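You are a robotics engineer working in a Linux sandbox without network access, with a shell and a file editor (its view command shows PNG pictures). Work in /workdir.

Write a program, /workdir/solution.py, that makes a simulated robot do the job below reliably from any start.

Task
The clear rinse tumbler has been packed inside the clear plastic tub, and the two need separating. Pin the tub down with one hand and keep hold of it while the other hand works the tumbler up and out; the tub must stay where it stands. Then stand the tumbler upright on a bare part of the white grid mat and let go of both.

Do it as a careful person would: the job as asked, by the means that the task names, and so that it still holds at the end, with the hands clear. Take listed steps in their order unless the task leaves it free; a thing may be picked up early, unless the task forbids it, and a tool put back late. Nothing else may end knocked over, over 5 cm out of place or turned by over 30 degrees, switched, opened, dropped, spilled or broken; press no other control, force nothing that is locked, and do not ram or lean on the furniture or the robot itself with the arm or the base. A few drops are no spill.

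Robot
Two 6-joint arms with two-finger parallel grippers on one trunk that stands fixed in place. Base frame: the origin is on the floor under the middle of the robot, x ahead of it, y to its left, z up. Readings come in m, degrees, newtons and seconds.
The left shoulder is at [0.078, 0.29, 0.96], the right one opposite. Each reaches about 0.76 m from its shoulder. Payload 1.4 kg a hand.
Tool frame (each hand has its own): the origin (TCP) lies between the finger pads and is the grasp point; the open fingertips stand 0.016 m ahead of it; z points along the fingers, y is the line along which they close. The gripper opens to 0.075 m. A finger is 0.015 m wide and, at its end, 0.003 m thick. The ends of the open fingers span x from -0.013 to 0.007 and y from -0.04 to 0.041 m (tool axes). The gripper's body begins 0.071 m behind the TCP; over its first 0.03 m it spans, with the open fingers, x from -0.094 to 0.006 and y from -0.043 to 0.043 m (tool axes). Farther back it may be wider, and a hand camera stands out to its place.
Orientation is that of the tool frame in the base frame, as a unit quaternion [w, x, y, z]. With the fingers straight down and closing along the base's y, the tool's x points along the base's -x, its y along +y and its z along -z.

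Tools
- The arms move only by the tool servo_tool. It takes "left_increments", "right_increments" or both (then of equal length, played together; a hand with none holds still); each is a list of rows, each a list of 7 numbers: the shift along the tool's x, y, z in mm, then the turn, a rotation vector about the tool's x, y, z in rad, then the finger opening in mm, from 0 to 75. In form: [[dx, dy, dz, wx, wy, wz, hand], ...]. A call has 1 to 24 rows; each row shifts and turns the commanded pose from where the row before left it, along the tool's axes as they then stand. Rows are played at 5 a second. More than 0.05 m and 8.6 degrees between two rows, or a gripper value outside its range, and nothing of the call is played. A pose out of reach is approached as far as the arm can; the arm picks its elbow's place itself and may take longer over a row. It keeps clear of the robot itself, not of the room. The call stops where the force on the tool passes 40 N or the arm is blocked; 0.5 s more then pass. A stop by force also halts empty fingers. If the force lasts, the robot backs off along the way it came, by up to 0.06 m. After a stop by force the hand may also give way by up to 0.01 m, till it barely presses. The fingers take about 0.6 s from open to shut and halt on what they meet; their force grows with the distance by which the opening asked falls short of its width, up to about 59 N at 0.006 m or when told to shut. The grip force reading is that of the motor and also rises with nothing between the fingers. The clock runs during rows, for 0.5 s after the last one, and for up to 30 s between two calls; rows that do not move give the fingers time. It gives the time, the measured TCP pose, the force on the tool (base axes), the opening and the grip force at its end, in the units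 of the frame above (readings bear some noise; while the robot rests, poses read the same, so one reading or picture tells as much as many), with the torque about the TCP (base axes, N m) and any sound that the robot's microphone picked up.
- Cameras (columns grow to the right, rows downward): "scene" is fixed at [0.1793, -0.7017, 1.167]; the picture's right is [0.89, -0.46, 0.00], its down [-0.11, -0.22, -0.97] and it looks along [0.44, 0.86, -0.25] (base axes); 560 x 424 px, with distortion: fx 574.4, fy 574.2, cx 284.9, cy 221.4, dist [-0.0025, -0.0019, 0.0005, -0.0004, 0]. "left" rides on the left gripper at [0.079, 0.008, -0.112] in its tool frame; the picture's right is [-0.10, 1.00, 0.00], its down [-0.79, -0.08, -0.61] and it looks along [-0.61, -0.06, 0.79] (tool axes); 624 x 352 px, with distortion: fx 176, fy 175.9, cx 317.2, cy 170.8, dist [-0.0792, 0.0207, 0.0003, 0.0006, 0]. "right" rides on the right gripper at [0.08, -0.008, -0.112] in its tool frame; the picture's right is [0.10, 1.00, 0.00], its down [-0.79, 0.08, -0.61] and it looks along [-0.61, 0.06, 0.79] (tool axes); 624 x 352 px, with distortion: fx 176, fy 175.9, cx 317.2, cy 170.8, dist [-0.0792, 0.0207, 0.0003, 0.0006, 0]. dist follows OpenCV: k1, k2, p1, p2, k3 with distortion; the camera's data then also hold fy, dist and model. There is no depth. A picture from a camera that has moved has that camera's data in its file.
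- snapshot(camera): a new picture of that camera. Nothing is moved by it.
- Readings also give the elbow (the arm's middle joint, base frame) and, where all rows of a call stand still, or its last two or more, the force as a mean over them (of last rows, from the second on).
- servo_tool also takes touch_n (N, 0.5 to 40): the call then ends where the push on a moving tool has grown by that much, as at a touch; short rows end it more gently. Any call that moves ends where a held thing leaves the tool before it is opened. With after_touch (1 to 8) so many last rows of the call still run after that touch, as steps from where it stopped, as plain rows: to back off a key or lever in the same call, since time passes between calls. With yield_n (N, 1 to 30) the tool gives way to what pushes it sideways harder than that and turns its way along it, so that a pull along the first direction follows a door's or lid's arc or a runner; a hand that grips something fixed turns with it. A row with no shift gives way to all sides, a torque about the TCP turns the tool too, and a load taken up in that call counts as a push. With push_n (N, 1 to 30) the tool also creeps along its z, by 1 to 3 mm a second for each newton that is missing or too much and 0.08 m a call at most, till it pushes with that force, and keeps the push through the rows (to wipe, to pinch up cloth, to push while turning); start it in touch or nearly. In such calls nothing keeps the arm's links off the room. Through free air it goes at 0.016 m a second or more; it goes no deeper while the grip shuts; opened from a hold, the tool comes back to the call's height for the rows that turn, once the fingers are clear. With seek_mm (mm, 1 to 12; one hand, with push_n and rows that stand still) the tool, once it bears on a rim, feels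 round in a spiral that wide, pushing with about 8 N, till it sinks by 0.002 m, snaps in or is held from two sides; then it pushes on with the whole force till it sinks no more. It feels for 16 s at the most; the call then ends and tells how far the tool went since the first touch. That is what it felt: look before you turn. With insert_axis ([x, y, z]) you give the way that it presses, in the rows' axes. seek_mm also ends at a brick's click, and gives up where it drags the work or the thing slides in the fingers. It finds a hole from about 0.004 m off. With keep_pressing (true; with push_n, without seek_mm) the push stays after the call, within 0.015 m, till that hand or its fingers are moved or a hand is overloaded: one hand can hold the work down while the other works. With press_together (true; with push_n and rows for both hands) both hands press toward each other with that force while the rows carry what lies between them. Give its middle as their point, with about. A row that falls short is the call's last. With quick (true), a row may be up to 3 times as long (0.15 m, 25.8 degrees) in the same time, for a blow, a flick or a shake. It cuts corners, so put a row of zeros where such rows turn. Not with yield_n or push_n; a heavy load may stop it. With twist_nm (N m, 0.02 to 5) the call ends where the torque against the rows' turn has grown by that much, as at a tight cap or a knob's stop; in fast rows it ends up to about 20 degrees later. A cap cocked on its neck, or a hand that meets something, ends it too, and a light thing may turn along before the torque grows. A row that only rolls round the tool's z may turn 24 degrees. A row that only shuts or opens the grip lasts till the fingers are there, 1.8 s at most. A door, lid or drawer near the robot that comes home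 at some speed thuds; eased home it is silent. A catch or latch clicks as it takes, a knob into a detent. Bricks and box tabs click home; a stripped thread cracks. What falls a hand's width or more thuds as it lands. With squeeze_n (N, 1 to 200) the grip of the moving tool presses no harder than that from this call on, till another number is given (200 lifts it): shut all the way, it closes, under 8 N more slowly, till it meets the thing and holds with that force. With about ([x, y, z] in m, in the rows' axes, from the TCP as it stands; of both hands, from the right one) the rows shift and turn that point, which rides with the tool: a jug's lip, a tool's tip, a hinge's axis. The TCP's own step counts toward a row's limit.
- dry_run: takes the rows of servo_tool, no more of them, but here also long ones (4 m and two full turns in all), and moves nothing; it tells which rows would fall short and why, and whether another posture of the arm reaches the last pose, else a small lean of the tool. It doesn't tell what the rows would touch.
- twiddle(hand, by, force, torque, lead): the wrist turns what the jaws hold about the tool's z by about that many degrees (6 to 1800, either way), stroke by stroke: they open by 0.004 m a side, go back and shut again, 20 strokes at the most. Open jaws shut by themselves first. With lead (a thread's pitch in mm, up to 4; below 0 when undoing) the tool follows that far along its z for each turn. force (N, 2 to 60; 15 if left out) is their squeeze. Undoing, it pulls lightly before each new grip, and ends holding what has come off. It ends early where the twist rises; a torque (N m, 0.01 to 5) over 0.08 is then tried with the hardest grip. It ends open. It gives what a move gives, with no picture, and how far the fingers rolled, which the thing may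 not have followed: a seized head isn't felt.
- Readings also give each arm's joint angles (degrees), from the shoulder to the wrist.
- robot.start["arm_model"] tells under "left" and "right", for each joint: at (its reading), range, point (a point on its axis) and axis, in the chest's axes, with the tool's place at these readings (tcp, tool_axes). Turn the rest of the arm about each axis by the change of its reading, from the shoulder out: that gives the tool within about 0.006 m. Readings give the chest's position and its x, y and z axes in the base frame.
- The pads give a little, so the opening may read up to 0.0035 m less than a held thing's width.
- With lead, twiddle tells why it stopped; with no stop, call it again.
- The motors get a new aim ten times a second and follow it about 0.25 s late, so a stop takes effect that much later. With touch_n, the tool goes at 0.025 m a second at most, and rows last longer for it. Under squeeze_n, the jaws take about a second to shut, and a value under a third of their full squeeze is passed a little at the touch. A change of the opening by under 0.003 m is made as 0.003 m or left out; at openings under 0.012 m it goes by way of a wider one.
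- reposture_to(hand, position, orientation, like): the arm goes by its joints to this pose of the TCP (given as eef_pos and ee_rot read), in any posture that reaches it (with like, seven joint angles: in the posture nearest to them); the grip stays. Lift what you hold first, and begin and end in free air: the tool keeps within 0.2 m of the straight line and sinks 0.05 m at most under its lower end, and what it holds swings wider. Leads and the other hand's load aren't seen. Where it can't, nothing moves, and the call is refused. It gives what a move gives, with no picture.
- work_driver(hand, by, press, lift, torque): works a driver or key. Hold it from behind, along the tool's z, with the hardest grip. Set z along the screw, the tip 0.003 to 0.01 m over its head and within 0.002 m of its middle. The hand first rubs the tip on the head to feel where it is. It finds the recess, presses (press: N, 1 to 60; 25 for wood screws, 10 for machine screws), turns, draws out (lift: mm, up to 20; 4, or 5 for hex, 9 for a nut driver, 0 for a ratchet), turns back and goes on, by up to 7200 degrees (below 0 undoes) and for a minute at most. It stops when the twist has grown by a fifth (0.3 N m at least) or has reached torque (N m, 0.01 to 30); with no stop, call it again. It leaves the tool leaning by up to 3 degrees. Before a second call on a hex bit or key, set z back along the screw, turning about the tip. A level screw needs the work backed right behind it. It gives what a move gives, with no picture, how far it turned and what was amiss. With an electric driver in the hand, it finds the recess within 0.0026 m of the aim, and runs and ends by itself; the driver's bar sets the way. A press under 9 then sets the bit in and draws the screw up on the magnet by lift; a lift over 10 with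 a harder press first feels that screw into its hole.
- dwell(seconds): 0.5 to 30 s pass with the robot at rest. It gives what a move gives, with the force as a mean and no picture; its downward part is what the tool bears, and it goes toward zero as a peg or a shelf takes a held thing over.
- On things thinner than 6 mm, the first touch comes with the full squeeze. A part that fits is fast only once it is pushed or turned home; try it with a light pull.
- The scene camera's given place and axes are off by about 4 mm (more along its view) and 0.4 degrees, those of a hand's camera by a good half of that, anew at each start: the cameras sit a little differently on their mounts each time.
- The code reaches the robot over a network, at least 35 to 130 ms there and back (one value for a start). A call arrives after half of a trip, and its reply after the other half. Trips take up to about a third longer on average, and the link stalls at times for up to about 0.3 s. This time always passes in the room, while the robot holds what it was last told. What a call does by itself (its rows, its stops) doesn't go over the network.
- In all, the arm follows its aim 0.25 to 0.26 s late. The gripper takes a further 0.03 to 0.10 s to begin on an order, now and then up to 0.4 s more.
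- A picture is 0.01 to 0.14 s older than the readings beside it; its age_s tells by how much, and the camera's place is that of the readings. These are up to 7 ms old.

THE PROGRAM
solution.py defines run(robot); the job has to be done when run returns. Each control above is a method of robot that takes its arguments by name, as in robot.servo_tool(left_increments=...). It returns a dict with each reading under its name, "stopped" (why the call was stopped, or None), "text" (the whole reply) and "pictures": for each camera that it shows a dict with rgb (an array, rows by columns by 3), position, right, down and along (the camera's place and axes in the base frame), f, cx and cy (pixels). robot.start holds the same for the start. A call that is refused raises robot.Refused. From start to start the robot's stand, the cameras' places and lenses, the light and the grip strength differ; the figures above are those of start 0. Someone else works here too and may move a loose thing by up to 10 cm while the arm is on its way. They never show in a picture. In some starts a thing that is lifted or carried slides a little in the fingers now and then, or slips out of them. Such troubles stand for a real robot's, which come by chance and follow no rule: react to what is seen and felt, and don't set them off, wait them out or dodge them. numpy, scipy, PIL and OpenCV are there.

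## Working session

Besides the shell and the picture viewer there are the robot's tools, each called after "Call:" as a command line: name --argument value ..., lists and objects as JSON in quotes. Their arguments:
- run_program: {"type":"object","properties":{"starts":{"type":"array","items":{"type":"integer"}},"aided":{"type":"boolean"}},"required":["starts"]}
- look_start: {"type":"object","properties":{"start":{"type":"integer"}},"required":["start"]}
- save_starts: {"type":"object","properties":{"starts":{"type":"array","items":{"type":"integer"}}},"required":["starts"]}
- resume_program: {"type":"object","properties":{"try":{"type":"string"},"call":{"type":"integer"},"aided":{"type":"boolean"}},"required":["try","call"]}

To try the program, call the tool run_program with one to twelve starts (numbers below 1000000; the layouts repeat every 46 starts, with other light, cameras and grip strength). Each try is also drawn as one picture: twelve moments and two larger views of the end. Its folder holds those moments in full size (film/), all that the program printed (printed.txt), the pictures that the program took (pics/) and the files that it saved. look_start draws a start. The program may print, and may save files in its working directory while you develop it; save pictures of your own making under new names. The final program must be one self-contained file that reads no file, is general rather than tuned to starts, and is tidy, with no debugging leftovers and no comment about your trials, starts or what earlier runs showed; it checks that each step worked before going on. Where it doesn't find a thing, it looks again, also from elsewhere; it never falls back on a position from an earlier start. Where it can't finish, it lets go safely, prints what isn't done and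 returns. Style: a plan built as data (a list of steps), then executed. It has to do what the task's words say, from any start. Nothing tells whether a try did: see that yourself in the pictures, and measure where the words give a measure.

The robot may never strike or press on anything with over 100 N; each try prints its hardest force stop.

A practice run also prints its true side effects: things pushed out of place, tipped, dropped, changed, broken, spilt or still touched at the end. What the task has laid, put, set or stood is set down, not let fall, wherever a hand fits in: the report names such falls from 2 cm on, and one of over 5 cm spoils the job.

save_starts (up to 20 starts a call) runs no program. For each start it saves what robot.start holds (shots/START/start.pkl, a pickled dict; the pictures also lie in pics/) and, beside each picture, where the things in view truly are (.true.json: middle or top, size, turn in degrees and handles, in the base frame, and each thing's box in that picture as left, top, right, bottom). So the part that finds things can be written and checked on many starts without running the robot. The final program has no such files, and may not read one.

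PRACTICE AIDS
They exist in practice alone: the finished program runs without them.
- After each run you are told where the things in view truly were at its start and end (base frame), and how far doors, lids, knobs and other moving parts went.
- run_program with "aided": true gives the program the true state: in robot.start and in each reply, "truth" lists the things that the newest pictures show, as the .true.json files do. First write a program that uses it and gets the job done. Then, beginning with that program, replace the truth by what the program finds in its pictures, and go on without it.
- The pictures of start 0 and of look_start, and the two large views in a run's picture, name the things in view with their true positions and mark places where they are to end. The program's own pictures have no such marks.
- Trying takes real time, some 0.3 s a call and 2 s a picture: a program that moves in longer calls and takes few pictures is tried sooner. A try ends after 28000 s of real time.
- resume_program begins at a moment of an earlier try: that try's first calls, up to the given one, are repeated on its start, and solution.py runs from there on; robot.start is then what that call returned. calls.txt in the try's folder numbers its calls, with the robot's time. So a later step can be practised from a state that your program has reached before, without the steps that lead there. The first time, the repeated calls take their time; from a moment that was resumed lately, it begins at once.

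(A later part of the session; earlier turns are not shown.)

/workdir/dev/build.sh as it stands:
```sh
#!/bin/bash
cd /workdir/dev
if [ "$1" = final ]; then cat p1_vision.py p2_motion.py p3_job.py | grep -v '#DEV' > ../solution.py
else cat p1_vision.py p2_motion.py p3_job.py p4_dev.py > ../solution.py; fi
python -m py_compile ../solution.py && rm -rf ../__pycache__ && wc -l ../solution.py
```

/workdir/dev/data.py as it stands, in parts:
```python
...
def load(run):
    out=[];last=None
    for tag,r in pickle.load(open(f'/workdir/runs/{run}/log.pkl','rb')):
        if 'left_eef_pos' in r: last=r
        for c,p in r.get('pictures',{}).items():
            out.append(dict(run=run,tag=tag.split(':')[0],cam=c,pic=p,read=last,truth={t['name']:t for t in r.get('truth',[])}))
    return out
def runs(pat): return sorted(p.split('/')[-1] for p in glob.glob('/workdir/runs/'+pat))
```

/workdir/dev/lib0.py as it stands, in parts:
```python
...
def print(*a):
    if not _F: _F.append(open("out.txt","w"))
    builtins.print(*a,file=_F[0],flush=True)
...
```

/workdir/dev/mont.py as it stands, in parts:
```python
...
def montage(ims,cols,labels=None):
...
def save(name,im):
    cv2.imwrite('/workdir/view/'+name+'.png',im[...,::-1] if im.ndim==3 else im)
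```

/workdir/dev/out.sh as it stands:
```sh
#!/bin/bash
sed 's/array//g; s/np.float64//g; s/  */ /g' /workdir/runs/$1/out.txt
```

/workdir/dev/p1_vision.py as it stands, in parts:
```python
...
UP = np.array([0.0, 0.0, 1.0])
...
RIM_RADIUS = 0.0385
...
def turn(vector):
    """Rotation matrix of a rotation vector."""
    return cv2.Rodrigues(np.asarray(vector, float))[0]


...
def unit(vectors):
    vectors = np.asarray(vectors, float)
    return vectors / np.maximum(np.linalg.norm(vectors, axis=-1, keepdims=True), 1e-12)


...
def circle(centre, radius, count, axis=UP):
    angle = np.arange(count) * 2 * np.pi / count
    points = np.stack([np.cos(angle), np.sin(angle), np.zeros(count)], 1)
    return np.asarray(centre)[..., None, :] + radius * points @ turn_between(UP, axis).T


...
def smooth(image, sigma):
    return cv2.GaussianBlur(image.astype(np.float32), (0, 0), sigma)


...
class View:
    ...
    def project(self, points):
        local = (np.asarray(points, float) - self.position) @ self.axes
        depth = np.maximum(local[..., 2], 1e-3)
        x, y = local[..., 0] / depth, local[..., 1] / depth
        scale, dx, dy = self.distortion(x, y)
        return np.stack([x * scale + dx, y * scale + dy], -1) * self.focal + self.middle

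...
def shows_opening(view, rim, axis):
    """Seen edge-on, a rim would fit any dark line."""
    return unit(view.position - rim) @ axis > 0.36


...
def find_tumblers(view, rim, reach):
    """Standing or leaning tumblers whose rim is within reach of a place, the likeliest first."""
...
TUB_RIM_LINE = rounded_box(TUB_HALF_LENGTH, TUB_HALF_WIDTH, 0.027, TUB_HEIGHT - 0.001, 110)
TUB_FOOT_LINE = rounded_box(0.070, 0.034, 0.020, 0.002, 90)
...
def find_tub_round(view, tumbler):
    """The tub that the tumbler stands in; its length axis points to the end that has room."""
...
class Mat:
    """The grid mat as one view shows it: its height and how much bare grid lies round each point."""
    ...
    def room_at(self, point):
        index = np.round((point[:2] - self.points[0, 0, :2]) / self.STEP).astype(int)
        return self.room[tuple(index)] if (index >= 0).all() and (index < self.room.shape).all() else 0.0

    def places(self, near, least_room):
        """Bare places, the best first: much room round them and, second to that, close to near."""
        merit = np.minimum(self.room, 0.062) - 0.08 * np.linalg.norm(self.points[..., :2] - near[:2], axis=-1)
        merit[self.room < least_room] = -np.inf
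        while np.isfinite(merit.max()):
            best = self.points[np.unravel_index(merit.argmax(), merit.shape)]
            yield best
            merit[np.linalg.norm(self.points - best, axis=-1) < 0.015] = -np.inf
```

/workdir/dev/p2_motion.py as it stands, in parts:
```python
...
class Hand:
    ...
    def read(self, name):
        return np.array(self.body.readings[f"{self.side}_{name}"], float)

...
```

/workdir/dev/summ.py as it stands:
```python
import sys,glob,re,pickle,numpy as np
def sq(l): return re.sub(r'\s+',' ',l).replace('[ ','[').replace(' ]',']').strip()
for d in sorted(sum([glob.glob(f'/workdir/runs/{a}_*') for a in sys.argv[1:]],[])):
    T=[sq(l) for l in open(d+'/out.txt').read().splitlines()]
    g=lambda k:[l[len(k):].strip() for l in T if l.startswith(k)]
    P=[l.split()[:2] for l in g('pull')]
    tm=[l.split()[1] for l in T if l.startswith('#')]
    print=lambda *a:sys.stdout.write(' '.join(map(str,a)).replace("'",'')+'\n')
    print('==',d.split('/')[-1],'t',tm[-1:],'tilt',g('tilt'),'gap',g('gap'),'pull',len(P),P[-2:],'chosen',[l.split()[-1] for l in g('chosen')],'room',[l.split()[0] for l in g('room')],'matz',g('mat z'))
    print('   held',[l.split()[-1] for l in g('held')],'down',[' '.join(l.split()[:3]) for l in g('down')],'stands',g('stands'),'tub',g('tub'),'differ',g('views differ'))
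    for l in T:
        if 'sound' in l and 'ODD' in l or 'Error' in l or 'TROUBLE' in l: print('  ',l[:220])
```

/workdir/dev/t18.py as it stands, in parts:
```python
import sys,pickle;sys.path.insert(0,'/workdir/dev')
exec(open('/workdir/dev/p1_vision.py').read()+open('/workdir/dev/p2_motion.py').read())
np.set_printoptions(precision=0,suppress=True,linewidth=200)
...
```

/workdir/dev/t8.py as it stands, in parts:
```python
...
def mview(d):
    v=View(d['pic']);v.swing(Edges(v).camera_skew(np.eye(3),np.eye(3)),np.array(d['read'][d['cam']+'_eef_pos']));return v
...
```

```bash
cd /workdir; python dev/summ.py 025
```

```text
== 025_start117 t [102.6] tilt [32.0] gap [39, 72] pull 14 [[7.0, 16.1], [7.0, 31.3]] chosen [0.06] room [0.059] matz [0.767 0.7665]
   held [0.0, 0.0, 0.0, 0.0] down [8 3.2 -2.3, 13 6.6 -2.7] stands [[-5.4 -5. -0.5] 0.0] tub [[8. 3.5 0.] 0.53] differ [[2.9 12.3 -5.]]
== 025_start119 t [99.0] tilt [32.0] gap [33, 72] pull 13 [[5.0, 15.0], [6.0, 23.0]] chosen [0.06] room [0.0465] matz [0.7753 0.7721]
   held [0.02, 0.0, 0.0, 0.0] down [8 2.0 -2.8, 13 6.1 -3.1] stands [[10.1 2. 3.2] 4.5] tub [[0.5 -2. 0.] 0.64] differ [[2.1 16. -14.8]]
== 025_start122 t [104.5] tilt [32.0] gap [39, 99] pull 15 [[6.0, 19.2], [6.0, 25.7]] chosen [0.06] room [0.0484] matz [0.769 0.766]
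   held [0.02, 0.04, 0.0, 0.0] down [8 2.1 -0.9, 13 6.1 -1.2] stands [[6.1 -1.6 3.5] 4.1] tub [[-0.5 3.5 0.] 0.57] differ [[2.8 6.3 -7.1]]
== 025_start123 t [103.6] tilt [32.0] gap [57, 99] pull 14 [[6.0, 19.5], [6.0, 30.3]] chosen [0.06] room [0.0577] matz [0.7651 0.7637]
   held [0.0, 0.0, 0.0, 0.0] down [8 2.3 -3.7, 13 5.2 -4.1] stands [[-5.9 -5.9 -0.3] 0.0] tub [[6.5 -4. 0.] 0.55] differ [[6.4 3.7 1.5]]
== 025_start124 t [92.5] tilt [32.0] gap [39, 72] pull 11 [[6.0, 15.5], [6.0, 26.3]] chosen [0.0597] room [0.0553] matz [0.7663 0.7667]
   held [0.0, 0.0, 0.67, 0.7] down [8 5.3 0.9] stands [[-0.3 -1.9 0.2] 0.0] tub [[-1. 0. 0.] 0.73] differ [[-2.4 4. 0.2]]
== 025_start125 t [103.9] tilt [32.0] gap [33, 66] pull 14 [[5.0, 17.4], [5.0, 23.2]] chosen [0.0605] room [0.0484] matz [0.7636 0.7628]
   held [0.0, 0.0, 0.0, 0.0] down [8 4.3 -2.1, 13 5.4 -2.3] stands [[5. -4.8 -1.5] 0.0] tub [[-4.5 -1.5 0.] 0.53] differ [[-6.7 2.3 -0.1]]
== 025_start126 t [95.8] tilt [32.0] gap [39, 72] pull 11 [[5.0, 13.4], [6.0, 23.5]] chosen [0.0604] room [0.0465] matz [0.7688 0.7662]
   held [0.04, 0.0, 0.0, 0.0] down [8 1.2 -3.7, 13 4.1 -3.9, 18 6.7 -4.3] stands [[5.1 -0.6 1.5] 3.5] tub [[0. -1.5 0.] 0.59] differ [[0.4 7.2 -2.5]]
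== 025_start127 t [108.7] tilt [32.0] gap [48, 99] pull 13 [[7.0, 18.5], [7.0, 32.9]] chosen [0.06] room [0.051] matz [0.7565 0.7562]
   held [0.02, 0.08, 0.0, 0.0] down [8 3.4 -2.4, 13 5.5 -2.6] stands [[9.4 -6.7 -0.4] 4.5] tub [[7.5 -1. 0.] 0.6] differ [[3.3 -1.8 4.8]]
```

```bash
cd /workdir; python - <<'E'
p='dev/p1_vision.py';s=open(p).read()
s=s.replace('''    """Seen edge-on, a rim would fit any dark line."""
    return unit(view.position - rim) @ axis > 0.36
''','''    """Whether a rim spans ten pixels at its narrowest; seen edge-on, it would fit any dark line."""
    sight = view.position - rim
    return 2 * RIM_RADIUS * view.focal[0] * (sight @ axis) > 10 * (sight ** 2).sum(-1)
''')
s=s.replace('''        merit = np.minimum(self.room, 0.062) - 0.08 * np.linalg.norm(self.points[..., :2] - near[:2], axis=-1)
''','''        distance = np.linalg.norm(self.points[..., :2] - near[:2], axis=-1)
        merit = smooth(np.minimum(self.room, 0.07), 0.012 / self.STEP) - 0.04 * distance
''')
open(p,'w').write(s)
E
cat > dev/t22.py <<'E'
import sys;sys.path.insert(0,'/workdir/dev')
from t8 import *
for run in sum([runs(a+'*') for a in sys.argv[1:]],[]):
    D=[d for d in load(run) if d['cam']=='left'];o=[]
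    import re
    t=np.array({117:[0.395,-0.03],119:[.445,-.08],122:[.445,-.08],124:[.445,-.08],126:[.445,-.08]}.get(int(run[-3:]),[.445,-.03])+[0.79])
    for d in D:
        if d['tag'].startswith(('find a bare','carry')):
            v=mview(d);far=d['read']['left_eef_pos'][2]>0.95;m=Mat(v,np.array([0.54,0.14,0.762]) if far else np.array([t[0]+0.13,t[1]+0.2,0.765]),0.25 if far else 0.15)
            p=next(m.places(t,0.02));o.append(f"{d['tag'][:5]} {((p-t)[:2]*1000).round()} {m.room_at(p)*1000:.0f}")
    print(run[-3:],o)
E
python dev/t22.py 025; python dev/t16.py | grep -E "ODD|false"
```

```text
117 ['find  [ 131.  189.] 57', 'find  [ 120.  197.] 60', 'carry [ 120.  193.] 61']
119 ['find  [ 120.  188.] 50', 'find  [ 121.  193.] 59', 'carry [ 130.  187.] 57']
122 ['find  [ 126.  192.] 57', 'find  [ 118.  199.] 58', 'carry [ 126.  196.] 57']
123 ['find  [ 123.  190.] 54', 'find  [ 117.  199.] 59', 'carry [ 115.  196.] 58']
124 ['find  [ 124.  197.] 54', 'find  [ 117.  200.] 58', 'carry [ 127.  202.] 57']
125 ['find  [ 121.  198.] 50', 'find  [ 127.  200.] 60', 'carry [ 133.  197.] 58']
126 ['find  [ 118.  195.] 52', 'find  [ 121.  197.] 60', 'carry [ 127.  194.] 56']
127 ['find  [ 127.  192.] 52', 'find  [ 124.  199.] 60', 'carry [ 132.  194.] 57']
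ODD ('016111', 'let go', 'l', 0, [(np.True_, 0.94, 0.63, 4, np.float64(0.81))])
ODD ('017112', 'let go', 'l', 0, [(np.True_, 0.84, 0.33, 3, np.float64(0.66))])
```

```bash
cd /workdir; dev/build.sh; cat > dev/drift.py <<'E'
import sys,glob,re,numpy as np
for d in sorted(sum([glob.glob(f'/workdir/runs/{a}_*') for a in sys.argv[1:]],[])):
    o=[];last=None;step='';t0=None
    for l in open(d+'/out.txt'):
        if l.startswith('STEP'):step=l.split()[1]
        m=re.search(r'#(\d+) ([\d.]+) (\w) (\w+) .*box(\[.*?\]) y([-\d.]+) t(\d+)',l)
        if m:
            p=np.r_[np.array(eval(m[5]))*1000,float(m[6]),int(m[7])]
            if t0 is None:t0=last=p
            if np.abs(p-last).max()>=1.9:
                o.append(f"{step}/{m[3]}-{m[4]}{(p-t0).round().astype(int).tolist()}".replace(' ',''));last=p
    print(d[-3:],' '.join(o))
E
```

```text
1073 ../solution.py
```

Call:
run_program --starts '[127,125,128,129,130,131,132,133]' --aided true

```text
start 127: the program ran to its end; ended at 97 s after 58 calls; force stops 0; side effects: none; picture: runs/026_start127/film.png
truly, at the start (base frame, m): box for scraps middle [0.445, -0.03, 0.79], turned 90.0 degrees; brush glass middle [0.445, -0.005, 0.811], turned 90.0 degrees; grid mat middle [0.654, 0.049, 0.761], turned 90.0 degrees; lid middle [0.37, -0.27, 0.773], turned 90.0 degrees; lid of the pale pink ink cube middle [0.603, 0.26, 0.778], turned 102.0 degrees; pale pink ink cube middle [0.603, 0.26, 0.772], turned 102.0 degrees; sealed pack of lily dies middle [0.613, 0.296, 0.762], turned 86.0 degrees
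truly, at the end (base frame, m): box for scraps middle [0.455, -0.033, 0.79], turned 84.0 degrees; brush glass middle [0.564, 0.171, 0.808], turned 80.0 degrees; grid mat middle [0.654, 0.049, 0.761], turned 90.0 degrees; lid of the pale pink ink cube middle [0.603, 0.26, 0.778], turned 102.0 degrees; pale pink ink cube middle [0.603, 0.26, 0.772], turned 102.0 degrees; lid middle [0.37, -0.27, 0.773], turned 90.0 degrees; sealed pack of lily dies middle [0.613, 0.296, 0.762], turned 86.0 degrees; oblong acrylic block middle [0.688, 0.152, 0.767], turned 82.0 degrees; solid lily stamp middle [0.655, 0.328, 0.763], turned 22.0 degrees; lid of the blush ink cube middle [0.646, -0.207, 0.776], turned 60.0 degrees; blush ink cube middle [0.646, -0.207, 0.77], turned 60.0 degrees; lily shading stamp middle [0.722, 0.32, 0.775], turned -66.0 degrees; square acrylic block middle [0.721, 0.32, 0.768], turned 114.0 degrees; long border stamp middle [0.762, 0.206, 0.765], turned 62.0 degrees; lid of the clear case of red inks middle [0.689, -0.231, 0.781], turned to -0.0 degrees (shut 0.0, open 150.0); clear case of red inks middle [0.681, -0.226, 0.766], turned 60.0 degrees
truly, parts that move: lid of the clear case of red inks turns from 0 (shut) to 150 (open) degrees: -0 at the start, -0 to -0 on the way, -0 at the end; clear door of the stamping platform turns from 0 (shut) to 170 (open) degrees: -0.3 at the start, -0.3 to -0.3 on the way, -0.3 at the end
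The tumbler stands on the mat and the tub is where it stood.

start 125: the program ran to its end; ended at 104 s after 61 calls; force stops 0; side effects: none; picture: runs/026_start125/film.png
truly, at the start (base frame, m): box for scraps middle [0.445, -0.03, 0.79], turned 90.0 degrees; brush glass middle [0.445, -0.005, 0.811], turned 90.0 degrees; grid mat middle [0.654, 0.049, 0.761], turned 90.0 degrees; lid middle [0.37, -0.27, 0.773], turned 90.0 degrees; lid of the pale pink ink cube middle [0.603, 0.26, 0.778], turned 102.0 degrees; pale pink ink cube middle [0.603, 0.26, 0.772], turned 102.0 degrees; sealed pack of lily dies middle [0.613, 0.296, 0.762], turned 86.0 degrees
truly, at the end (base frame, m): box for scraps middle [0.445, -0.031, 0.79], turned 90.0 degrees; brush glass middle [0.567, 0.175, 0.808], turned 90.0 degrees; grid mat middle [0.654, 0.049, 0.761], turned 90.0 degrees; lid of the pale pink ink cube middle [0.603, 0.26, 0.778], turned 102.0 degrees; pale pink ink cube middle [0.603, 0.26, 0.772], turned 102.0 degrees; sealed pack of lily dies middle [0.613, 0.296, 0.762], turned 86.0 degrees; lid middle [0.37, -0.27, 0.773], turned 90.0 degrees; oblong acrylic block middle [0.688, 0.152, 0.767], turned 82.0 degrees; solid lily stamp middle [0.655, 0.328, 0.763], turned 22.0 degrees; lily shading stamp middle [0.721, 0.32, 0.775], turned -66.0 degrees; square acrylic block middle [0.721, 0.32, 0.768], turned 114.0 degrees; lid of the blush ink cube middle [0.646, -0.207, 0.776], turned 60.0 degrees; blush ink cube middle [0.646, -0.207, 0.77], turned 60.0 degrees; long border stamp middle [0.762, 0.206, 0.765], turned 62.0 degrees; bud cluster stamp middle [0.782, 0.193, 0.764], turned 62.0 degrees; short border stamp middle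 [0.78, 0.162, 0.764], turned 152.0 degrees
truly, parts that move: lid of the clear case of red inks turns from 0 (shut) to 150 (open) degrees: -0 at the start, -0 to -0 on the way, -0 at the end; clear door of the stamping platform turns from 0 (shut) to 170 (open) degrees: -0.3 at the start, -0.3 to -0.3 on the way, -0.3 at the end
The tumbler stands on the mat and the tub is where it stood.

start 128: the program ran to its end; ended at 95 s after 57 calls; force stops 0; side effects: none; picture: runs/026_start128/film.png
truly, at the start (base frame, m): box for scraps middle [0.445, -0.03, 0.79], turned 90.0 degrees; brush glass middle [0.445, -0.005, 0.811], turned 90.0 degrees; grid mat middle [0.654, 0.049, 0.761], turned 90.0 degrees; lid middle [0.37, -0.27, 0.773], turned 90.0 degrees; lid of the pale pink ink cube middle [0.603, 0.26, 0.778], turned 102.0 degrees
truly, at the end (base frame, m): box for scraps middle [0.447, -0.034, 0.79], turned 90.0 degrees; brush glass middle [0.564, 0.166, 0.808], turned 84.0 degrees; grid mat middle [0.654, 0.049, 0.761], turned 90.0 degrees; lid of the pale pink ink cube middle [0.603, 0.26, 0.778], turned 102.0 degrees; pale pink ink cube middle [0.603, 0.26, 0.772], turned 102.0 degrees; lid middle [0.37, -0.27, 0.773], turned 90.0 degrees; sealed pack of lily dies middle [0.613, 0.296, 0.762], turned 86.0 degrees; oblong acrylic block middle [0.688, 0.152, 0.767], turned 82.0 degrees; solid lily stamp middle [0.655, 0.328, 0.763], turned 22.0 degrees; lid of the blush ink cube middle [0.646, -0.207, 0.776], turned 60.0 degrees; blush ink cube middle [0.646, -0.207, 0.77], turned 60.0 degrees; lily shading stamp middle [0.721, 0.32, 0.775], turned -66.0 degrees; square acrylic block middle [0.721, 0.32, 0.768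], turned 114.0 degrees; long border stamp middle [0.762, 0.206, 0.765], turned 62.0 degrees; bud cluster stamp middle [0.782, 0.193, 0.764], turned 62.0 degrees; short border stamp middle [0.78, 0.162, 0.764], turned 152.0 degrees
truly, parts that move: lid of the clear case of red inks turns from 0 (shut) to 150 (open) degrees: -0 at the start, -0 to -0 on the way, -0 at the end; clear door of the stamping platform turns from 0 (shut) to 170 (open) degrees: -0.3 at the start, -0.3 to -0.3 on the way, -0.3 at the end
The tumbler stands on the mat and the tub is where it stood.

start 129: the program ran to its end; ended at 106 s after 63 calls; force stops 0; side effects: none; picture: runs/026_start129/film.png
truly, at the start (base frame, m): box for scraps middle [0.445, -0.03, 0.79], turned 90.0 degrees; brush glass middle [0.445, -0.005, 0.811], turned 90.0 degrees; grid mat middle [0.654, 0.05, 0.761], turned 90.0 degrees; lid middle [0.37, -0.27, 0.773], turned 90.0 degrees; lid of the pale pink ink cube middle [0.603, 0.26, 0.778], turned 102.0 degrees; pale pink ink cube middle [0.603, 0.26, 0.772], turned 102.0 degrees; lid of the blush ink cube middle [0.646, -0.206, 0.776], turned 60.0 degrees; blush ink cube middle [0.646, -0.206, 0.77], turned 60.0 degrees; sealed pack of lily dies middle [0.613, 0.297, 0.762], turned 86.0 degrees; bar magnet middle [0.492, -0.461, 0.769], turned 90.0 degrees
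truly, at the end (base frame, m): box for scraps middle [0.446, -0.032, 0.79], turned 90.0 degrees; brush glass middle [0.564, 0.167, 0.808], turned 93.0 degrees; grid mat middle [0.654, 0.05, 0.761], turned 90.0 degrees; lid of the pale pink ink cube middle [0.603, 0.26, 0.778], turned 102.0 degrees; pale pink ink cube middle [0.603, 0.26, 0.772], turned 102.0 degrees; lid middle [0.37, -0.27, 0.773], turned 90.0 degrees; sealed pack of lily dies middle [0.613, 0.297, 0.762], turned 86.0 degrees; oblong acrylic block middle [0.688, 0.152, 0.767], turned 83.0 degrees; solid lily stamp middle [0.654, 0.328, 0.763], turned 22.0 degrees; lid of the blush ink cube middle [0.646, -0.206, 0.776], turned 60.0 degrees; blush ink cube middle [0.646, -0.206, 0.77], turned 60.0 degrees; lily shading stamp middle [0.721, 0.32, 0.775], turned -66.0 degrees; square acrylic block middle [0.721, 0.32, 0.768], turned 114.0 degrees; long border stamp middle [0.762, 0.206, 0.765], turned 62.0 degrees; bud cluster stamp middle [0.782, 0.193, 0.764], turned 62.0 degrees; sheet of card with two stamped lilies middle [0.686, -0.004, 0.762], its own corners [[0.824, -0.114, 0.762], [0.827, 0.101, 0.762], [0.548, 0.106, 0.762], [0.544, -0.11, 0.762]], 100% lying open
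truly, parts that move: lid of the clear case of red inks turns from 0 (shut) to 150 (open) degrees: -0 at the start, -0 to -0 on the way, -0 at the end; clear door of the stamping platform turns from 0 (shut) to 170 (open) degrees: -0.3 at the start, -0.3 to -0.3 on the way, -0.3 at the end
The tumbler stands on the mat and the tub is where it stood.

start 130: the program ran to its end; ended at 112 s after 63 calls; force stops 0; side effects: none; picture: runs/026_start130/film.png
truly, at the start (base frame, m): box for scraps middle [0.445, -0.03, 0.79], turned 90.0 degrees; brush glass middle [0.445, -0.005, 0.811], turned 90.0 degrees; grid mat middle [0.654, 0.05, 0.761], turned 90.0 degrees; lid middle [0.37, -0.27, 0.773], turned 90.0 degrees; lid of the pale pink ink cube middle [0.603, 0.26, 0.778], turned 102.0 degrees; pale pink ink cube middle [0.603, 0.26, 0.772], turned 102.0 degrees; sealed pack of lily dies middle [0.613, 0.297, 0.762], turned 86.0 degrees
truly, at the end (base frame, m): box for scraps middle [0.452, -0.029, 0.79], turned 88.0 degrees; brush glass middle [0.563, 0.17, 0.808], turned 74.0 degrees; grid mat middle [0.654, 0.05, 0.761], turned 90.0 degrees; lid of the pale pink ink cube middle [0.603, 0.26, 0.778], turned 102.0 degrees; pale pink ink cube middle [0.603, 0.26, 0.772], turned 102.0 degrees; lid middle [0.37, -0.27, 0.773], turned 90.0 degrees; sealed pack of lily dies middle [0.613, 0.297, 0.762], turned 86.0 degrees; oblong acrylic block middle [0.688, 0.152, 0.767], turned 83.0 degrees; solid lily stamp middle [0.655, 0.328, 0.763], turned 22.0 degrees; lid of the blush ink cube middle [0.646, -0.206, 0.776], turned 60.0 degrees; blush ink cube middle [0.646, -0.206, 0.77], turned 60.0 degrees; lily shading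 stamp middle [0.721, 0.32, 0.775], turned -66.0 degrees; square acrylic block middle [0.721, 0.32, 0.768], turned 114.0 degrees; long border stamp middle [0.762, 0.206, 0.765], turned 62.0 degrees; lid of the clear case of red inks middle [0.689, -0.231, 0.781], turned to -0.0 degrees (shut 0.0, open 150.0); sheet of card with two stamped lilies middle [0.686, -0.004, 0.762], its own corners [[0.824, -0.115, 0.762], [0.827, 0.101, 0.762], [0.548, 0.106, 0.762], [0.544, -0.11, 0.762]], 100% lying open
truly, parts that move: lid of the clear case of red inks turns from 0 (shut) to 150 (open) degrees: -0 at the start, -0 to -0 on the way, -0 at the end; clear door of the stamping platform turns from 0 (shut) to 170 (open) degrees: -0.3 at the start, -0.3 to -0.3 on the way, -0.3 at the end
The tumbler stands on the mat and the tub is where it stood.

start 131: the program ran to its end; ended at 102 s after 59 calls; force stops 0; side effects: none; picture: runs/026_start131/film.png
truly, at the start (base frame, m): box for scraps middle [0.445, -0.03, 0.79], turned 90.0 degrees; brush glass middle [0.445, -0.005, 0.811], turned 90.0 degrees; grid mat middle [0.654, 0.05, 0.761], turned 90.0 degrees; lid middle [0.37, -0.27, 0.773], turned 90.0 degrees; lid of the pale pink ink cube middle [0.603, 0.26, 0.778], turned 102.0 degrees; pale pink ink cube middle [0.603, 0.26, 0.772], turned 102.0 degrees; sealed pack of lily dies middle [0.613, 0.297, 0.762], turned 86.0 degrees
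truly, at the end (base frame, m): box for scraps middle [0.455, -0.025, 0.79], turned 86.0 degrees; brush glass middle [0.567, 0.173, 0.808], turned 84.0 degrees; grid mat middle [0.654, 0.05, 0.761], turned 90.0 degrees; lid of the pale pink ink cube middle [0.603, 0.26, 0.778], turned 102.0 degrees; pale pink ink cube middle [0.603, 0.26, 0.772], turned 102.0 degrees; lid middle [0.37, -0.27, 0.773], turned 90.0 degrees; sealed pack of lily dies middle [0.613, 0.297, 0.762], turned 86.0 degrees; oblong acrylic block middle [0.688, 0.152, 0.767], turned 83.0 degrees; solid lily stamp middle [0.655, 0.328, 0.763], turned 22.0 degrees; lid of the blush ink cube middle [0.646, -0.206, 0.776], turned 60.0 degrees; blush ink cube middle [0.646, -0.206, 0.77], turned 60.0 degrees; lily shading stamp middle [0.721, 0.32, 0.775], turned -66.0 degrees; square acrylic block middle [0.721, 0.32, 0.768], turned 114.0 degrees; sheet of card with two stamped lilies middle [0.686, -0.004, 0.762], its own corners [[0.824, -0.115, 0.762], [0.827, 0.101, 0.762], [0.548, 0.106, 0.762], [0.544, -0.11, 0.762]], 100% lying open; long border stamp middle [0.762, 0.206, 0.765], turned 62.0 degrees; lid of the clear case of red inks middle [0.689, -0.231, 0.781], turned to -0.0 degrees (shut 0.0, open 150.0)
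truly, parts that move: lid of the clear case of red inks turns from 0 (shut) to 150 (open) degrees: -0 at the start, -0 to -0 on the way, -0 at the end
The tumbler stands on the mat and the tub is where it stood.

start 132: the program ran to its end; ended at 124 s after 80 calls; force stops 0; side effects: none; picture: runs/026_start132/film.png
truly, at the start (base frame, m): box for scraps middle [0.445, -0.03, 0.79], turned 90.0 degrees; brush glass middle [0.445, -0.005, 0.811], turned 90.0 degrees; grid mat middle [0.654, 0.05, 0.761], turned 90.0 degrees; lid middle [0.37, -0.27, 0.773], turned 90.0 degrees; lid of the blush ink cube middle [0.646, -0.206, 0.776], turned 60.0 degrees; blush ink cube middle [0.646, -0.206, 0.77], turned 60.0 degrees; bar magnet middle [0.492, -0.461, 0.769], turned 90.0 degrees; lid of the pale pink ink cube middle [0.603, 0.26, 0.778], turned 102.0 degrees
truly, at the end (base frame, m): box for scraps middle [0.447, -0.034, 0.79], turned 90.0 degrees; brush glass middle [0.565, 0.169, 0.808], turned 101.0 degrees; grid mat middle [0.654, 0.05, 0.761], turned 90.0 degrees; lid of the pale pink ink cube middle [0.603, 0.26, 0.778], turned 102.0 degrees; pale pink ink cube middle [0.603, 0.26, 0.772], turned 102.0 degrees; sealed pack of lily dies middle [0.613, 0.297, 0.762], turned 86.0 degrees; lid middle [0.37, -0.27, 0.773], turned 90.0 degrees; oblong acrylic block middle [0.688, 0.152, 0.767], turned 83.0 degrees; solid lily stamp middle [0.655, 0.328, 0.763], turned 22.0 degrees; lid of the blush ink cube middle [0.646, -0.206, 0.776], turned 60.0 degrees; lily shading stamp middle [0.721, 0.32, 0.775], turned -66.0 degrees; square acrylic block middle [0.721, 0.32, 0.768], turned 114.0 degrees; blush ink cube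 middle [0.646, -0.206, 0.77], turned 60.0 degrees; long border stamp middle [0.762, 0.206, 0.765], turned 62.0 degrees; bud cluster stamp middle [0.782, 0.193, 0.764], turned 62.0 degrees; short border stamp middle [0.78, 0.162, 0.764], turned 152.0 degrees
truly, parts that move: lid of the clear case of red inks turns from 0 (shut) to 150 (open) degrees: -0 at the start, -0 to -0 on the way, -0 at the end; clear door of the stamping platform turns from 0 (shut) to 170 (open) degrees: -0.3 at the start, -0.3 to -0.3 on the way, -0.3 at the end
Could not carry it to the mat: the tumbler has left the fingers.
The tumbler stands on the mat and the tub is where it stood.

start 133: the program ran to its end; ended at 101 s after 60 calls; force stops 0; side effects: none; picture: runs/026_start133/film.png
truly, at the start (base frame, m): box for scraps middle [0.445, -0.03, 0.79], turned 90.0 degrees; brush glass middle [0.445, -0.005, 0.811], turned 90.0 degrees; grid mat middle [0.654, 0.05, 0.761], turned 90.0 degrees; lid middle [0.37, -0.27, 0.773], turned 90.0 degrees
truly, at the end (base frame, m): box for scraps middle [0.447, -0.029, 0.79], turned 90.0 degrees; brush glass middle [0.564, 0.173, 0.808], turned 86.0 degrees; grid mat middle [0.654, 0.05, 0.761], turned 90.0 degrees; lid of the pale pink ink cube middle [0.603, 0.26, 0.778], turned 102.0 degrees; pale pink ink cube middle [0.603, 0.26, 0.772], turned 102.0 degrees; lid middle [0.37, -0.27, 0.773], turned 90.0 degrees; sealed pack of lily dies middle [0.613, 0.297, 0.762], turned 86.0 degrees; oblong acrylic block middle [0.688, 0.152, 0.767], turned 83.0 degrees; solid lily stamp middle [0.655, 0.328, 0.763], turned 22.0 degrees; lid of the blush ink cube middle [0.646, -0.206, 0.776], turned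 60.0 degrees; blush ink cube middle [0.646, -0.206, 0.77], turned 60.0 degrees; lily shading stamp middle [0.721, 0.32, 0.775], turned -66.0 degrees; square acrylic block middle [0.721, 0.32, 0.768], turned 114.0 degrees; long border stamp middle [0.762, 0.206, 0.765], turned 62.0 degrees; bud cluster stamp middle [0.782, 0.193, 0.764], turned 62.0 degrees; short border stamp middle [0.78, 0.162, 0.764], turned 152.0 degrees
truly, parts that move: lid of the clear case of red inks turns from 0 (shut) to 150 (open) degrees: -0 at the start, -0 to -0 on the way, -0 at the end; clear door of the stamping platform turns from 0 (shut) to 170 (open) degrees: -0.3 at the start, -0.3 to -0.3 on the way, -0.3 at the end
The tumbler stands on the mat and the tub is where it stood.
```

```bash
cd /workdir; python dev/summ.py 026; python dev/drift.py 026
```

```text
== 026_start125 t [103.4] tilt [32.0] gap [48, 99] pull 14 [[5.0, 14.4], [5.0, 25.8]] chosen [0.0597] room [0.056] matz [0.767 0.7624]
   held [0.4, 0.31, 0.42, 0.42] down [8 5.4 -3.7] stands [[2.5 -0.4 -1.3] 3.2] tub [[-2.5 -1. 0.] 0.58] differ [[-6.8 1.3 -0.6]]
== 026_start127 t [96.6] tilt [32.0] gap [48, 99] pull 10 [[6.0, 21.4], [6.0, 33.1]] chosen [0.0588] room [0.0574] matz [0.7563 0.7555]
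   held [-0.01, 0.4, 0.46, 0.42] down [8 7.8 -0.5] stands [[9.2 1.1 1.1] 4.4] tub [[7. -1.5 0.] 0.6] differ [[3.8 -2.3 5.]]
== 026_start128 t [94.5] tilt [32.0] gap [48, 72] pull 12 [[6.0, 12.5], [7.0, 23.6]] chosen [0.06] room [0.0497] matz [0.7658 0.7662]
   held [0.32, 0.36, 0.42, 0.39] down [8 4.8 1.3] stands [[8.4 -2.7 1.2] 5.0] tub [[1. -4.5 0.] 0.61] differ [[4.1 9.1 -4.5]]
== 026_start129 t [106.1] tilt [32.0] gap [57, 99] pull 15 [[6.0, 18.5], [6.0, 31.1]] chosen [0.0585] room [0.0526] matz [0.7734 0.7708]
   held [0.5, 0.41, 0.59, 0.65] down [8 3.9 -2.6, 13 5.4 -3.3] stands [[1.1 -0.5 3.2] 0.0] tub [[0. -1.5 0.] 0.62] differ [[1. 15. -5.6]]
== 026_start130 t [112.2] tilt [32.0] gap [54, 99] pull 17 [[7.0, 20.1], [7.0, 36.2]] chosen [0.0585] room [0.048] matz [0.7602 0.7633]
   held [0.47, 0.42, 0.54, 0.52] down [8 4.1 -1.8, 13 5.3 -2.0] stands [[-0.5 -0.7 -4.7] 0.0] tub [[9. 0.5 0.] 0.61] differ [[4.1 -2.2 -1.6]]
== 026_start131 t [102.2] tilt [32.0] gap [48, 99] pull 13 [[6.0, 13.4], [6.0, 22.9]] chosen [0.0597] room [0.0438] matz [0.7614 0.7611]
   held [0.14, 0.0, 0.54, 0.82] down [8 3.6 -1.0, 13 5.1 -2.9] stands [[3.9 1.7 -4.9] 0.0] tub [[9. 5.5 0.] 0.65] differ [[5.6 -13.9 -3.7]]
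== 026_start132 t [124.1] tilt [32.0, 32.0] gap [48, 99, 99, 99] pull 13 [[6.0, 13.7], [7.0, 25.3]] chosen [0.0593] room [0.0539] matz [0.773 0.7693]
   held [0.17, 0.4, 0.55, 0.51, 0.51, 0.5] down [8 3.0 -3.3, 13 5.9 -4.0] stands [[-1.7 0.9 2.] 0.0] tub [[-1.5 -2.5 0.] 0.61] differ [[-1.9 13.5 -3.3]]
   TROUBLE carry it to the mat the tumbler has left the fingers
== 026_start133 t [101.0] tilt [32.0] gap [48, 99] pull 14 [[5.0, 19.4], [5.0, 27.4]] chosen [0.0615] room [0.0553] matz [0.7665 0.7664]
   held [0.51, 0.49, 0.48, 0.43] down [8 4.7 -2.2] stands [[4.7 2.7 -0.6] 4.7] tub [[0.5 0.5 0.] 0.56] differ [[1.7 0.3 -7.2]]
125 
127 pin/r-pinch[10,-1,0,-9,0] draw/l-move[9,-2,1,-7,1]
128 pin/r-pinch[2,-4,0,-2,0] take/l-pinch[4,-3,0,-3,0] draw/l-move[2,-3,0,-1,0] let/l-move[2,-5,0,0,0]
129 pin/r-pinch[0,-2,0,0,0]
130 pin/r-pinch[5,3,0,-4,0] take/l-pinch[8,3,0,-6,0] draw/l-move[8,2,0,-4,0] draw/l-move[6,2,0,-3,0]
131 pin/r-pinch[4,1,0,-3,0] take/l-pinch[7,1,0,-7,0] draw/l-move[6,1,0,-5,0] carry/l-move[10,4,0,-5,0]
132 pin/r-pinch[0,-4,0,0,0] carry/l-move[2,-5,0,0,0]
133 pin/r-pinch[0,-2,0,0,0] take/l-pinch[3,0,0,-3,0] draw/l-move[2,0,0,-1,0]
```

```bash
cd /workdir; dev/out.sh 026_start132 | sed -n '/STEP draw/,/STEP reach/p' | grep -v -E "pull|look" | tail -n 17 | cut -c1-200 | sed 's/ e\[[^F]*F/ F/';  dev/out.sh 026_start127 | sed -n '/STEP pin/,/STEP draw/p' | cut -c1-210; dev/out.sh 026_start131 | sed -n '/STEP pin/,/STEP draw/p' | cut -c1-210
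```

```text
 down 8 3.0 -3.3 bru[0.565, 0.169, 0.808] y
 #66 109.7 l move [0.565 0.2005 0.8463] F[3.7, -0.4, 5.0] w0.005 g58.0 bru[0.565, 0.169, 0.808] y101.0 t0 box[0.447, -0.035, 0.79] y90.0 t0
 down 13 5.9 -4.0 bru[0.565, 0.169, 0.808] y
 #67 110.8 l move [0.5647 0.2009 0.846 ] F[3.5, -0.4, 4.6] w0.005 g57.8 bru[0.565, 0.169, 0.808] y101.0 t0 box[0.447, -0.035, 0.79] y90.0 t0
STEP let go of the tumbler
 #68 112.4 l open [0.566 0.2003 0.8446] F[-0.3, 0.0, 1.9] w0.026 g0.1 bru[0.565, 0.169, 0.808] y101.0 t0 box[0.447, -0.035, 0.79] y90.0 t0
 #69 114.4 l move [0.5674 0.1999 0.8787] F[-1.2, 0.7, -3.1] w0.026 g0.1 bru[0.565, 0.169, 0.808] y101.0 t0 box[0.447, -0.035, 0.79] y90.0 t0
 #70 116.0 l move [0.531 0.2015 0.9395] F[5.1, 0.0, 0.7] w0.026 g0.1 bru[0.565, 0.169, 0.808] y101.0 t0 box[0.447, -0.035, 0.79] y90.0 t0
 sight [0.5643 0.1639 0.8633] [-0. 0.] 0.84 [ 0.4387 -0.0288 0.7649] [-0.007 -1. ] 0.8
 stands [-1.7 0.9 2. ] 0.0
STEP let go of the tub
 #72 118.9 r move [ 0.4384 -0.1015 0.815 ] F[-2.6, -1.2, 3.1] w0.0065 g52.6 bru[0.565, 0.169, 0.808] y101.0 t0 box[0.447, -0.034, 0.79] y90.0 t0
 #73 120.5 r open [ 0.4384 -0.1016 0.8149] F[-3.1, -0.6, 2.1] w0.0264 g0.1 bru[0.565, 0.169, 0.808] y101.0 t0 box[0.447, -0.034, 0.79] y90.0 t0
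 #74 122.5 r move [ 0.438 -0.1013 0.8532] F[-0.6, -0.1, -2.1] w0.0264 g0.1 bru[0.565, 0.169, 0.808] y101.0 t0 box[0.447, -0.034, 0.79] y90.0 t0
 #75 124.1 r move [ 0.4283 -0.1061 0.9214] F[0.0, 0.4, -1.7] w0.0264 g0.0 bru[0.565, 0.169, 0.808] y101.0 t0 box[0.447, -0.034, 0.79] y90.0 t0
 tub [-1.5 -2.5 0. ] 0.61
cpu 8.525168757
STEP pin the tub
 #14 20.9 r move [ 0.4456 -0.1066 0.9025] e[-1.1 -3.2 1.4] [0.2 0.4 0. ] F[-5.3, -2.7, -0.5] w0.0262 g0.1 bru[0.445, -0.005, 0.811] y90.0 t0 box[0.445, -0.03, 0.79] y90.0 t0
 look right skew [ 0.3 -0.6 -1.5]
 sight [ 0.4501 -0.0058 0.8534] [-0. 0.] 0.79 [ 0.449 -0.0321 0.7564] [-0.007 -1. ] 0.66
 views differ [ 3.8 -2.3 5. ]
 #16 23.1 r move [ 0.4488 -0.1044 0.8519] e[ 3.3 2.6 -1.1] [ 0.4 -0.2 0.3] F[4.6, 0.4, 1.4] w0.0262 g0.2 bru[0.445, -0.005, 0.811] y90.0 t0 box[0.445, -0.03, 0.79] y90.0 t0
 #17 24.1 r move [ 0.4437 -0.109 0.8488] e[-1.8 -2. -4.2] [-0.6 0.5 -0.2] F[4.5, 1.5, -0.6] w0.0262 g0.0 bru[0.445, -0.005, 0.811] y90.0 t0 box[0.445, -0.03, 0.79] y90.0 t0
 #18 25.1 r move [ 0.4458 -0.1065 0.8551] e[0.3 0.5 2.1] [ 0.3 -0.1 0.2] F[-0.1, 0.4, -0.5] w0.0262 g0.0 bru[0.445, -0.005, 0.811] y90.0 t0 box[0.445, -0.03, 0.79] y90.0 t0
 #19 27.2 r move [ 0.4465 -0.1058 0.8198] e[1. 1.2 2.8] [ 0.2 -0.6 0.1] F[-0.2, -0.7, 1.7] w0.0262 g0.0 bru[0.445, -0.005, 0.811] y90.0 t0 box[0.445, -0.03, 0.79] y90.0 t0
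 #20 28.6 r move [ 0.4468 -0.1066 0.8088] e[1.3 0.4 3.8] [ 0.3 -0.6 -0.4] F[0.8, 0.0, 2.3] w0.0262 g0.1 bru[0.445, -0.005, 0.811] y90.0 t0 box[0.445, -0.03, 0.79] y90.0 t0
 #21 29.6 r move [ 0.4456 -0.1058 0.8071] e[0.1 1.2 2.1] [-0. 0.3 0.4] F[-5.5, -1.2, 1.5] w0.0262 g0.2 bru[0.445, -0.005, 0.812] y90.0 t0 box[0.445, -0.03, 0.79] y90.0 t0
 #22 31.1 r pinch [ 0.4437 -0.106 0.8069] F[-0.8, -0.9, 2.6] w0.0101 g42.5 bru[0.459, -0.006, 0.813] y81.0 t0 box[0.455, -0.031, 0.79] y81.0 t0
 #23 33.3 r move [ 0.4435 -0.1083 0.8047] e[-0.2 -2.3 -2.2] [-1.3 -0.2 -0.1] F[-0.3, 1.5, 15.3] w0.0101 g42.0 bru[0.46, -0.004, 0.814] y81.0 t5 box[0.456, -0.031, 0.79] y81.0 t0
STEP take hold of the tumbler
 #24 34.9 l pinch [0.4512 0.0367 0.8386] F[0.3, 1.2, 2.2] w0.0062 g48.6 bru[0.461, -0.004, 0.815] y80.0 t5 box[0.456, -0.031, 0.79] y81.0 t0
 gap 48
 look left skew [ 4.1 -3.5 -0.7]
 held [ 0.4698 -0.0017 0.8357] d [ 11.9 -2.9 -14. ] lean [-1.3 2.3] was [-1.3 -0.1] -0.01
STEP draw the tumbler out
STEP pin the tub
 #14 20.5 r move [ 0.4424 -0.0991 0.906 ] e[-1.4 -0.5 -0.3] [ 0.2 -0. -0. ] F[-0.9, -1.3, 0.1] w0.0261 g0.0 bru[0.445, -0.005, 0.811] y90.0 t0 box[0.445, -0.03, 0.79] y90.0 t0
 look right skew [ 1.5 -4.4 -3.5]
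 sight [ 0.4521 -0.013 0.8503] [-0. 0.] 0.73 [ 0.4467 -0.0396 0.7533] [-0.084 -0.996] 0.61
 views differ [ 5.6 -13.9 -3.7]
 #16 22.7 r move [ 0.4372 -0.1132 0.8498] e[-0.3 0.9 -0.2] [-0. -0.2 -0.2] F[-4.0, -2.6, 1.3] w0.0261 g0.0 bru[0.445, -0.005, 0.811] y90.0 t0 box[0.445, -0.03, 0.79] y90.0 t0
 #17 24.8 r move [ 0.4375 -0.1138 0.8153] e[0. 0.3 1.3] [-0.2 -0.1 0.3] F[-0.9, 0.6, 1.9] w0.0261 g0.0 bru[0.445, -0.005, 0.811] y90.0 t0 box[0.445, -0.03, 0.79] y90.0 t0
 #18 26.0 r move [ 0.4374 -0.114 0.8032] e[-0.1 0.1 1.2] [-0.1 0.1 0.2] F[-0.5, -0.2, 1.7] w0.0261 g0.2 bru[0.445, -0.005, 0.811] y90.0 t0 box[0.445, -0.03, 0.79] y90.0 t0
 #19 27.6 r pinch [ 0.4379 -0.1123 0.8035] F[0.2, 0.2, 2.6] w0.0059 g47.2 bru[0.45, -0.004, 0.812] y87.0 t0 box[0.449, -0.029, 0.79] y87.0 t0
 #20 29.8 r move [ 0.4375 -0.1138 0.8026] e[-0.4 -1.5 -0.9] [-0.2 0. 0.1] F[-2.1, -0.6, 13.1] w0.0059 g47.2 bru[0.45, -0.004, 0.813] y87.0 t0 box[0.449, -0.029, 0.79] y87.0 t0
STEP take hold of the tumbler
 #21 31.0 l pinch [0.4511 0.0414 0.8364] F[0.6, -0.7, -0.2] w0.0053 g53.1 bru[0.455, -0.001, 0.813] y83.0 t5 box[0.452, -0.029, 0.79] y83.0 t0
 gap 48
 look left skew [-0.8 -2.7 3.4]
 held [0.4612 0.0051 0.851 ] d [ 3.1 0.2 -0.6] lean [-0.8 3.3] was [-0.7 1.1] 0.14
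STEP draw the tumbler out
```

```bash
cd /workdir; cat > dev/t23.py <<'E'
import sys;sys.path.insert(0,'/workdir/dev')
from t8 import *
ims=[];lab=[]
for run in sys.argv[1:]:
    D=load(run);t=np.array(D[0]['truth']['box for scraps']['centre']);g=np.array(D[0]['truth']['brush glass']['centre'])
    for d in D:
        if d['tag'].startswith('pin'):
            v=mview(d);f=find_tumblers(v,g+[0,0,0.046],0.04)[0];tb=find_tub_round(v,f);im=cv2.resize(v.rgb,None,fx=3,fy=3,interpolation=cv2.INTER_CUBIC)
            Rz=turn(UP*np.arctan2(tb.length_axis[1],tb.length_axis[0]))
            for line in (TUB_RIM_LINE,TUB_FOOT_LINE):
                for p in v.project(line[::2]@Rz.T+tb.foot):cv2.circle(im,(int(p[0]*3+1),int(p[1]*3+1)),1,(255,0,0),-1)
            ims.append(im[100:700,600:1500]);lab.append(f"{run[-3:]} {((tb.foot-t)*1000+[0,0,30]).round()} {np.degrees(tb.length_axis[0]):.1f}")
save('m',montage(ims,2,lab))
E
python dev/t23.py 026_start127 026_start131 026_start130 026_start125; grep -h "r pinch" runs/026*/out.txt runs/025*/out.txt | cut -c1-100
```

```text
  #21 28.9 r pinch [ 0.434  -0.1071  0.808 ]  F[0.2, 0.4, 2.8] w0.0065 g45.4  bru[0.445, -0.006, 0.8
  #22 31.1 r pinch [ 0.4437 -0.106   0.8069]  F[-0.8, -0.9, 2.6] w0.0101 g42.5  bru[0.459, -0.006, 0
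  #19 26.3 r pinch [ 0.4395 -0.0983  0.8104]  F[-4.1, -2.1, 0.8] w0.0068 g44.6  bru[0.448, -0.009, 0
  #21 28.2 r pinch [ 0.4372 -0.1016  0.8125]  F[-1.4, -0.1, 1.1] w0.0062 g52.0  bru[0.445, -0.006, 0
  #19 26.3 r pinch [ 0.4396 -0.1029  0.8058]  F[-0.9, -1.1, 1.6] w0.007 g45.1  bru[0.452, -0.002, 0.
  #19 27.6 r pinch [ 0.4379 -0.1123  0.8035]  F[0.2, 0.2, 2.6] w0.0059 g47.2  bru[0.45, -0.004, 0.81
  #21 29.0 r pinch [ 0.4363 -0.102   0.8152]  F[-2.5, -1.1, 1.7] w0.0062 g52.7  bru[0.445, -0.009, 0
  #20 27.8 r pinch [ 0.4372 -0.109   0.8055]  F[1.6, -1.4, 2.2] w0.0061 g50.7  bru[0.445, -0.007, 0.
  #19 25.4 r pinch [ 0.3913 -0.0991  0.8054]  F[-3.2, -1.5, -0.3] w0.0084 g41.8  
  #19 26.3 r pinch [ 0.4381 -0.1526  0.8053]  F[-3.0, -1.2, 1.5] w0.0067 g50.0  
  #19 27.2 r pinch [ 0.437  -0.1533  0.8057]  F[0.4, -0.9, 2.2] w0.0059 g50.6  
  #20 27.8 r pinch [ 0.4312 -0.1057  0.8107]  F[-0.6, 0.9, 1.7] w0.0076 g43.3  
  #19 26.5 r pinch [ 0.4354 -0.1521  0.8131]  F[-2.5, -1.8, 1.7] w0.0065 g51.1  
  #20 27.4 r pinch [ 0.433  -0.1043  0.8096]  F[0.5, 0.2, 0.0] w0.008 g40.3  
  #20 27.3 r pinch [ 0.4384 -0.1529  0.8092]  F[-0.7, -0.5, 1.2] w0.0062 g49.4  
  #21 30.3 r pinch [ 0.4428 -0.1049  0.8054]  F[1.5, 0.2, 0.4] w0.0088 g40.1  
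```

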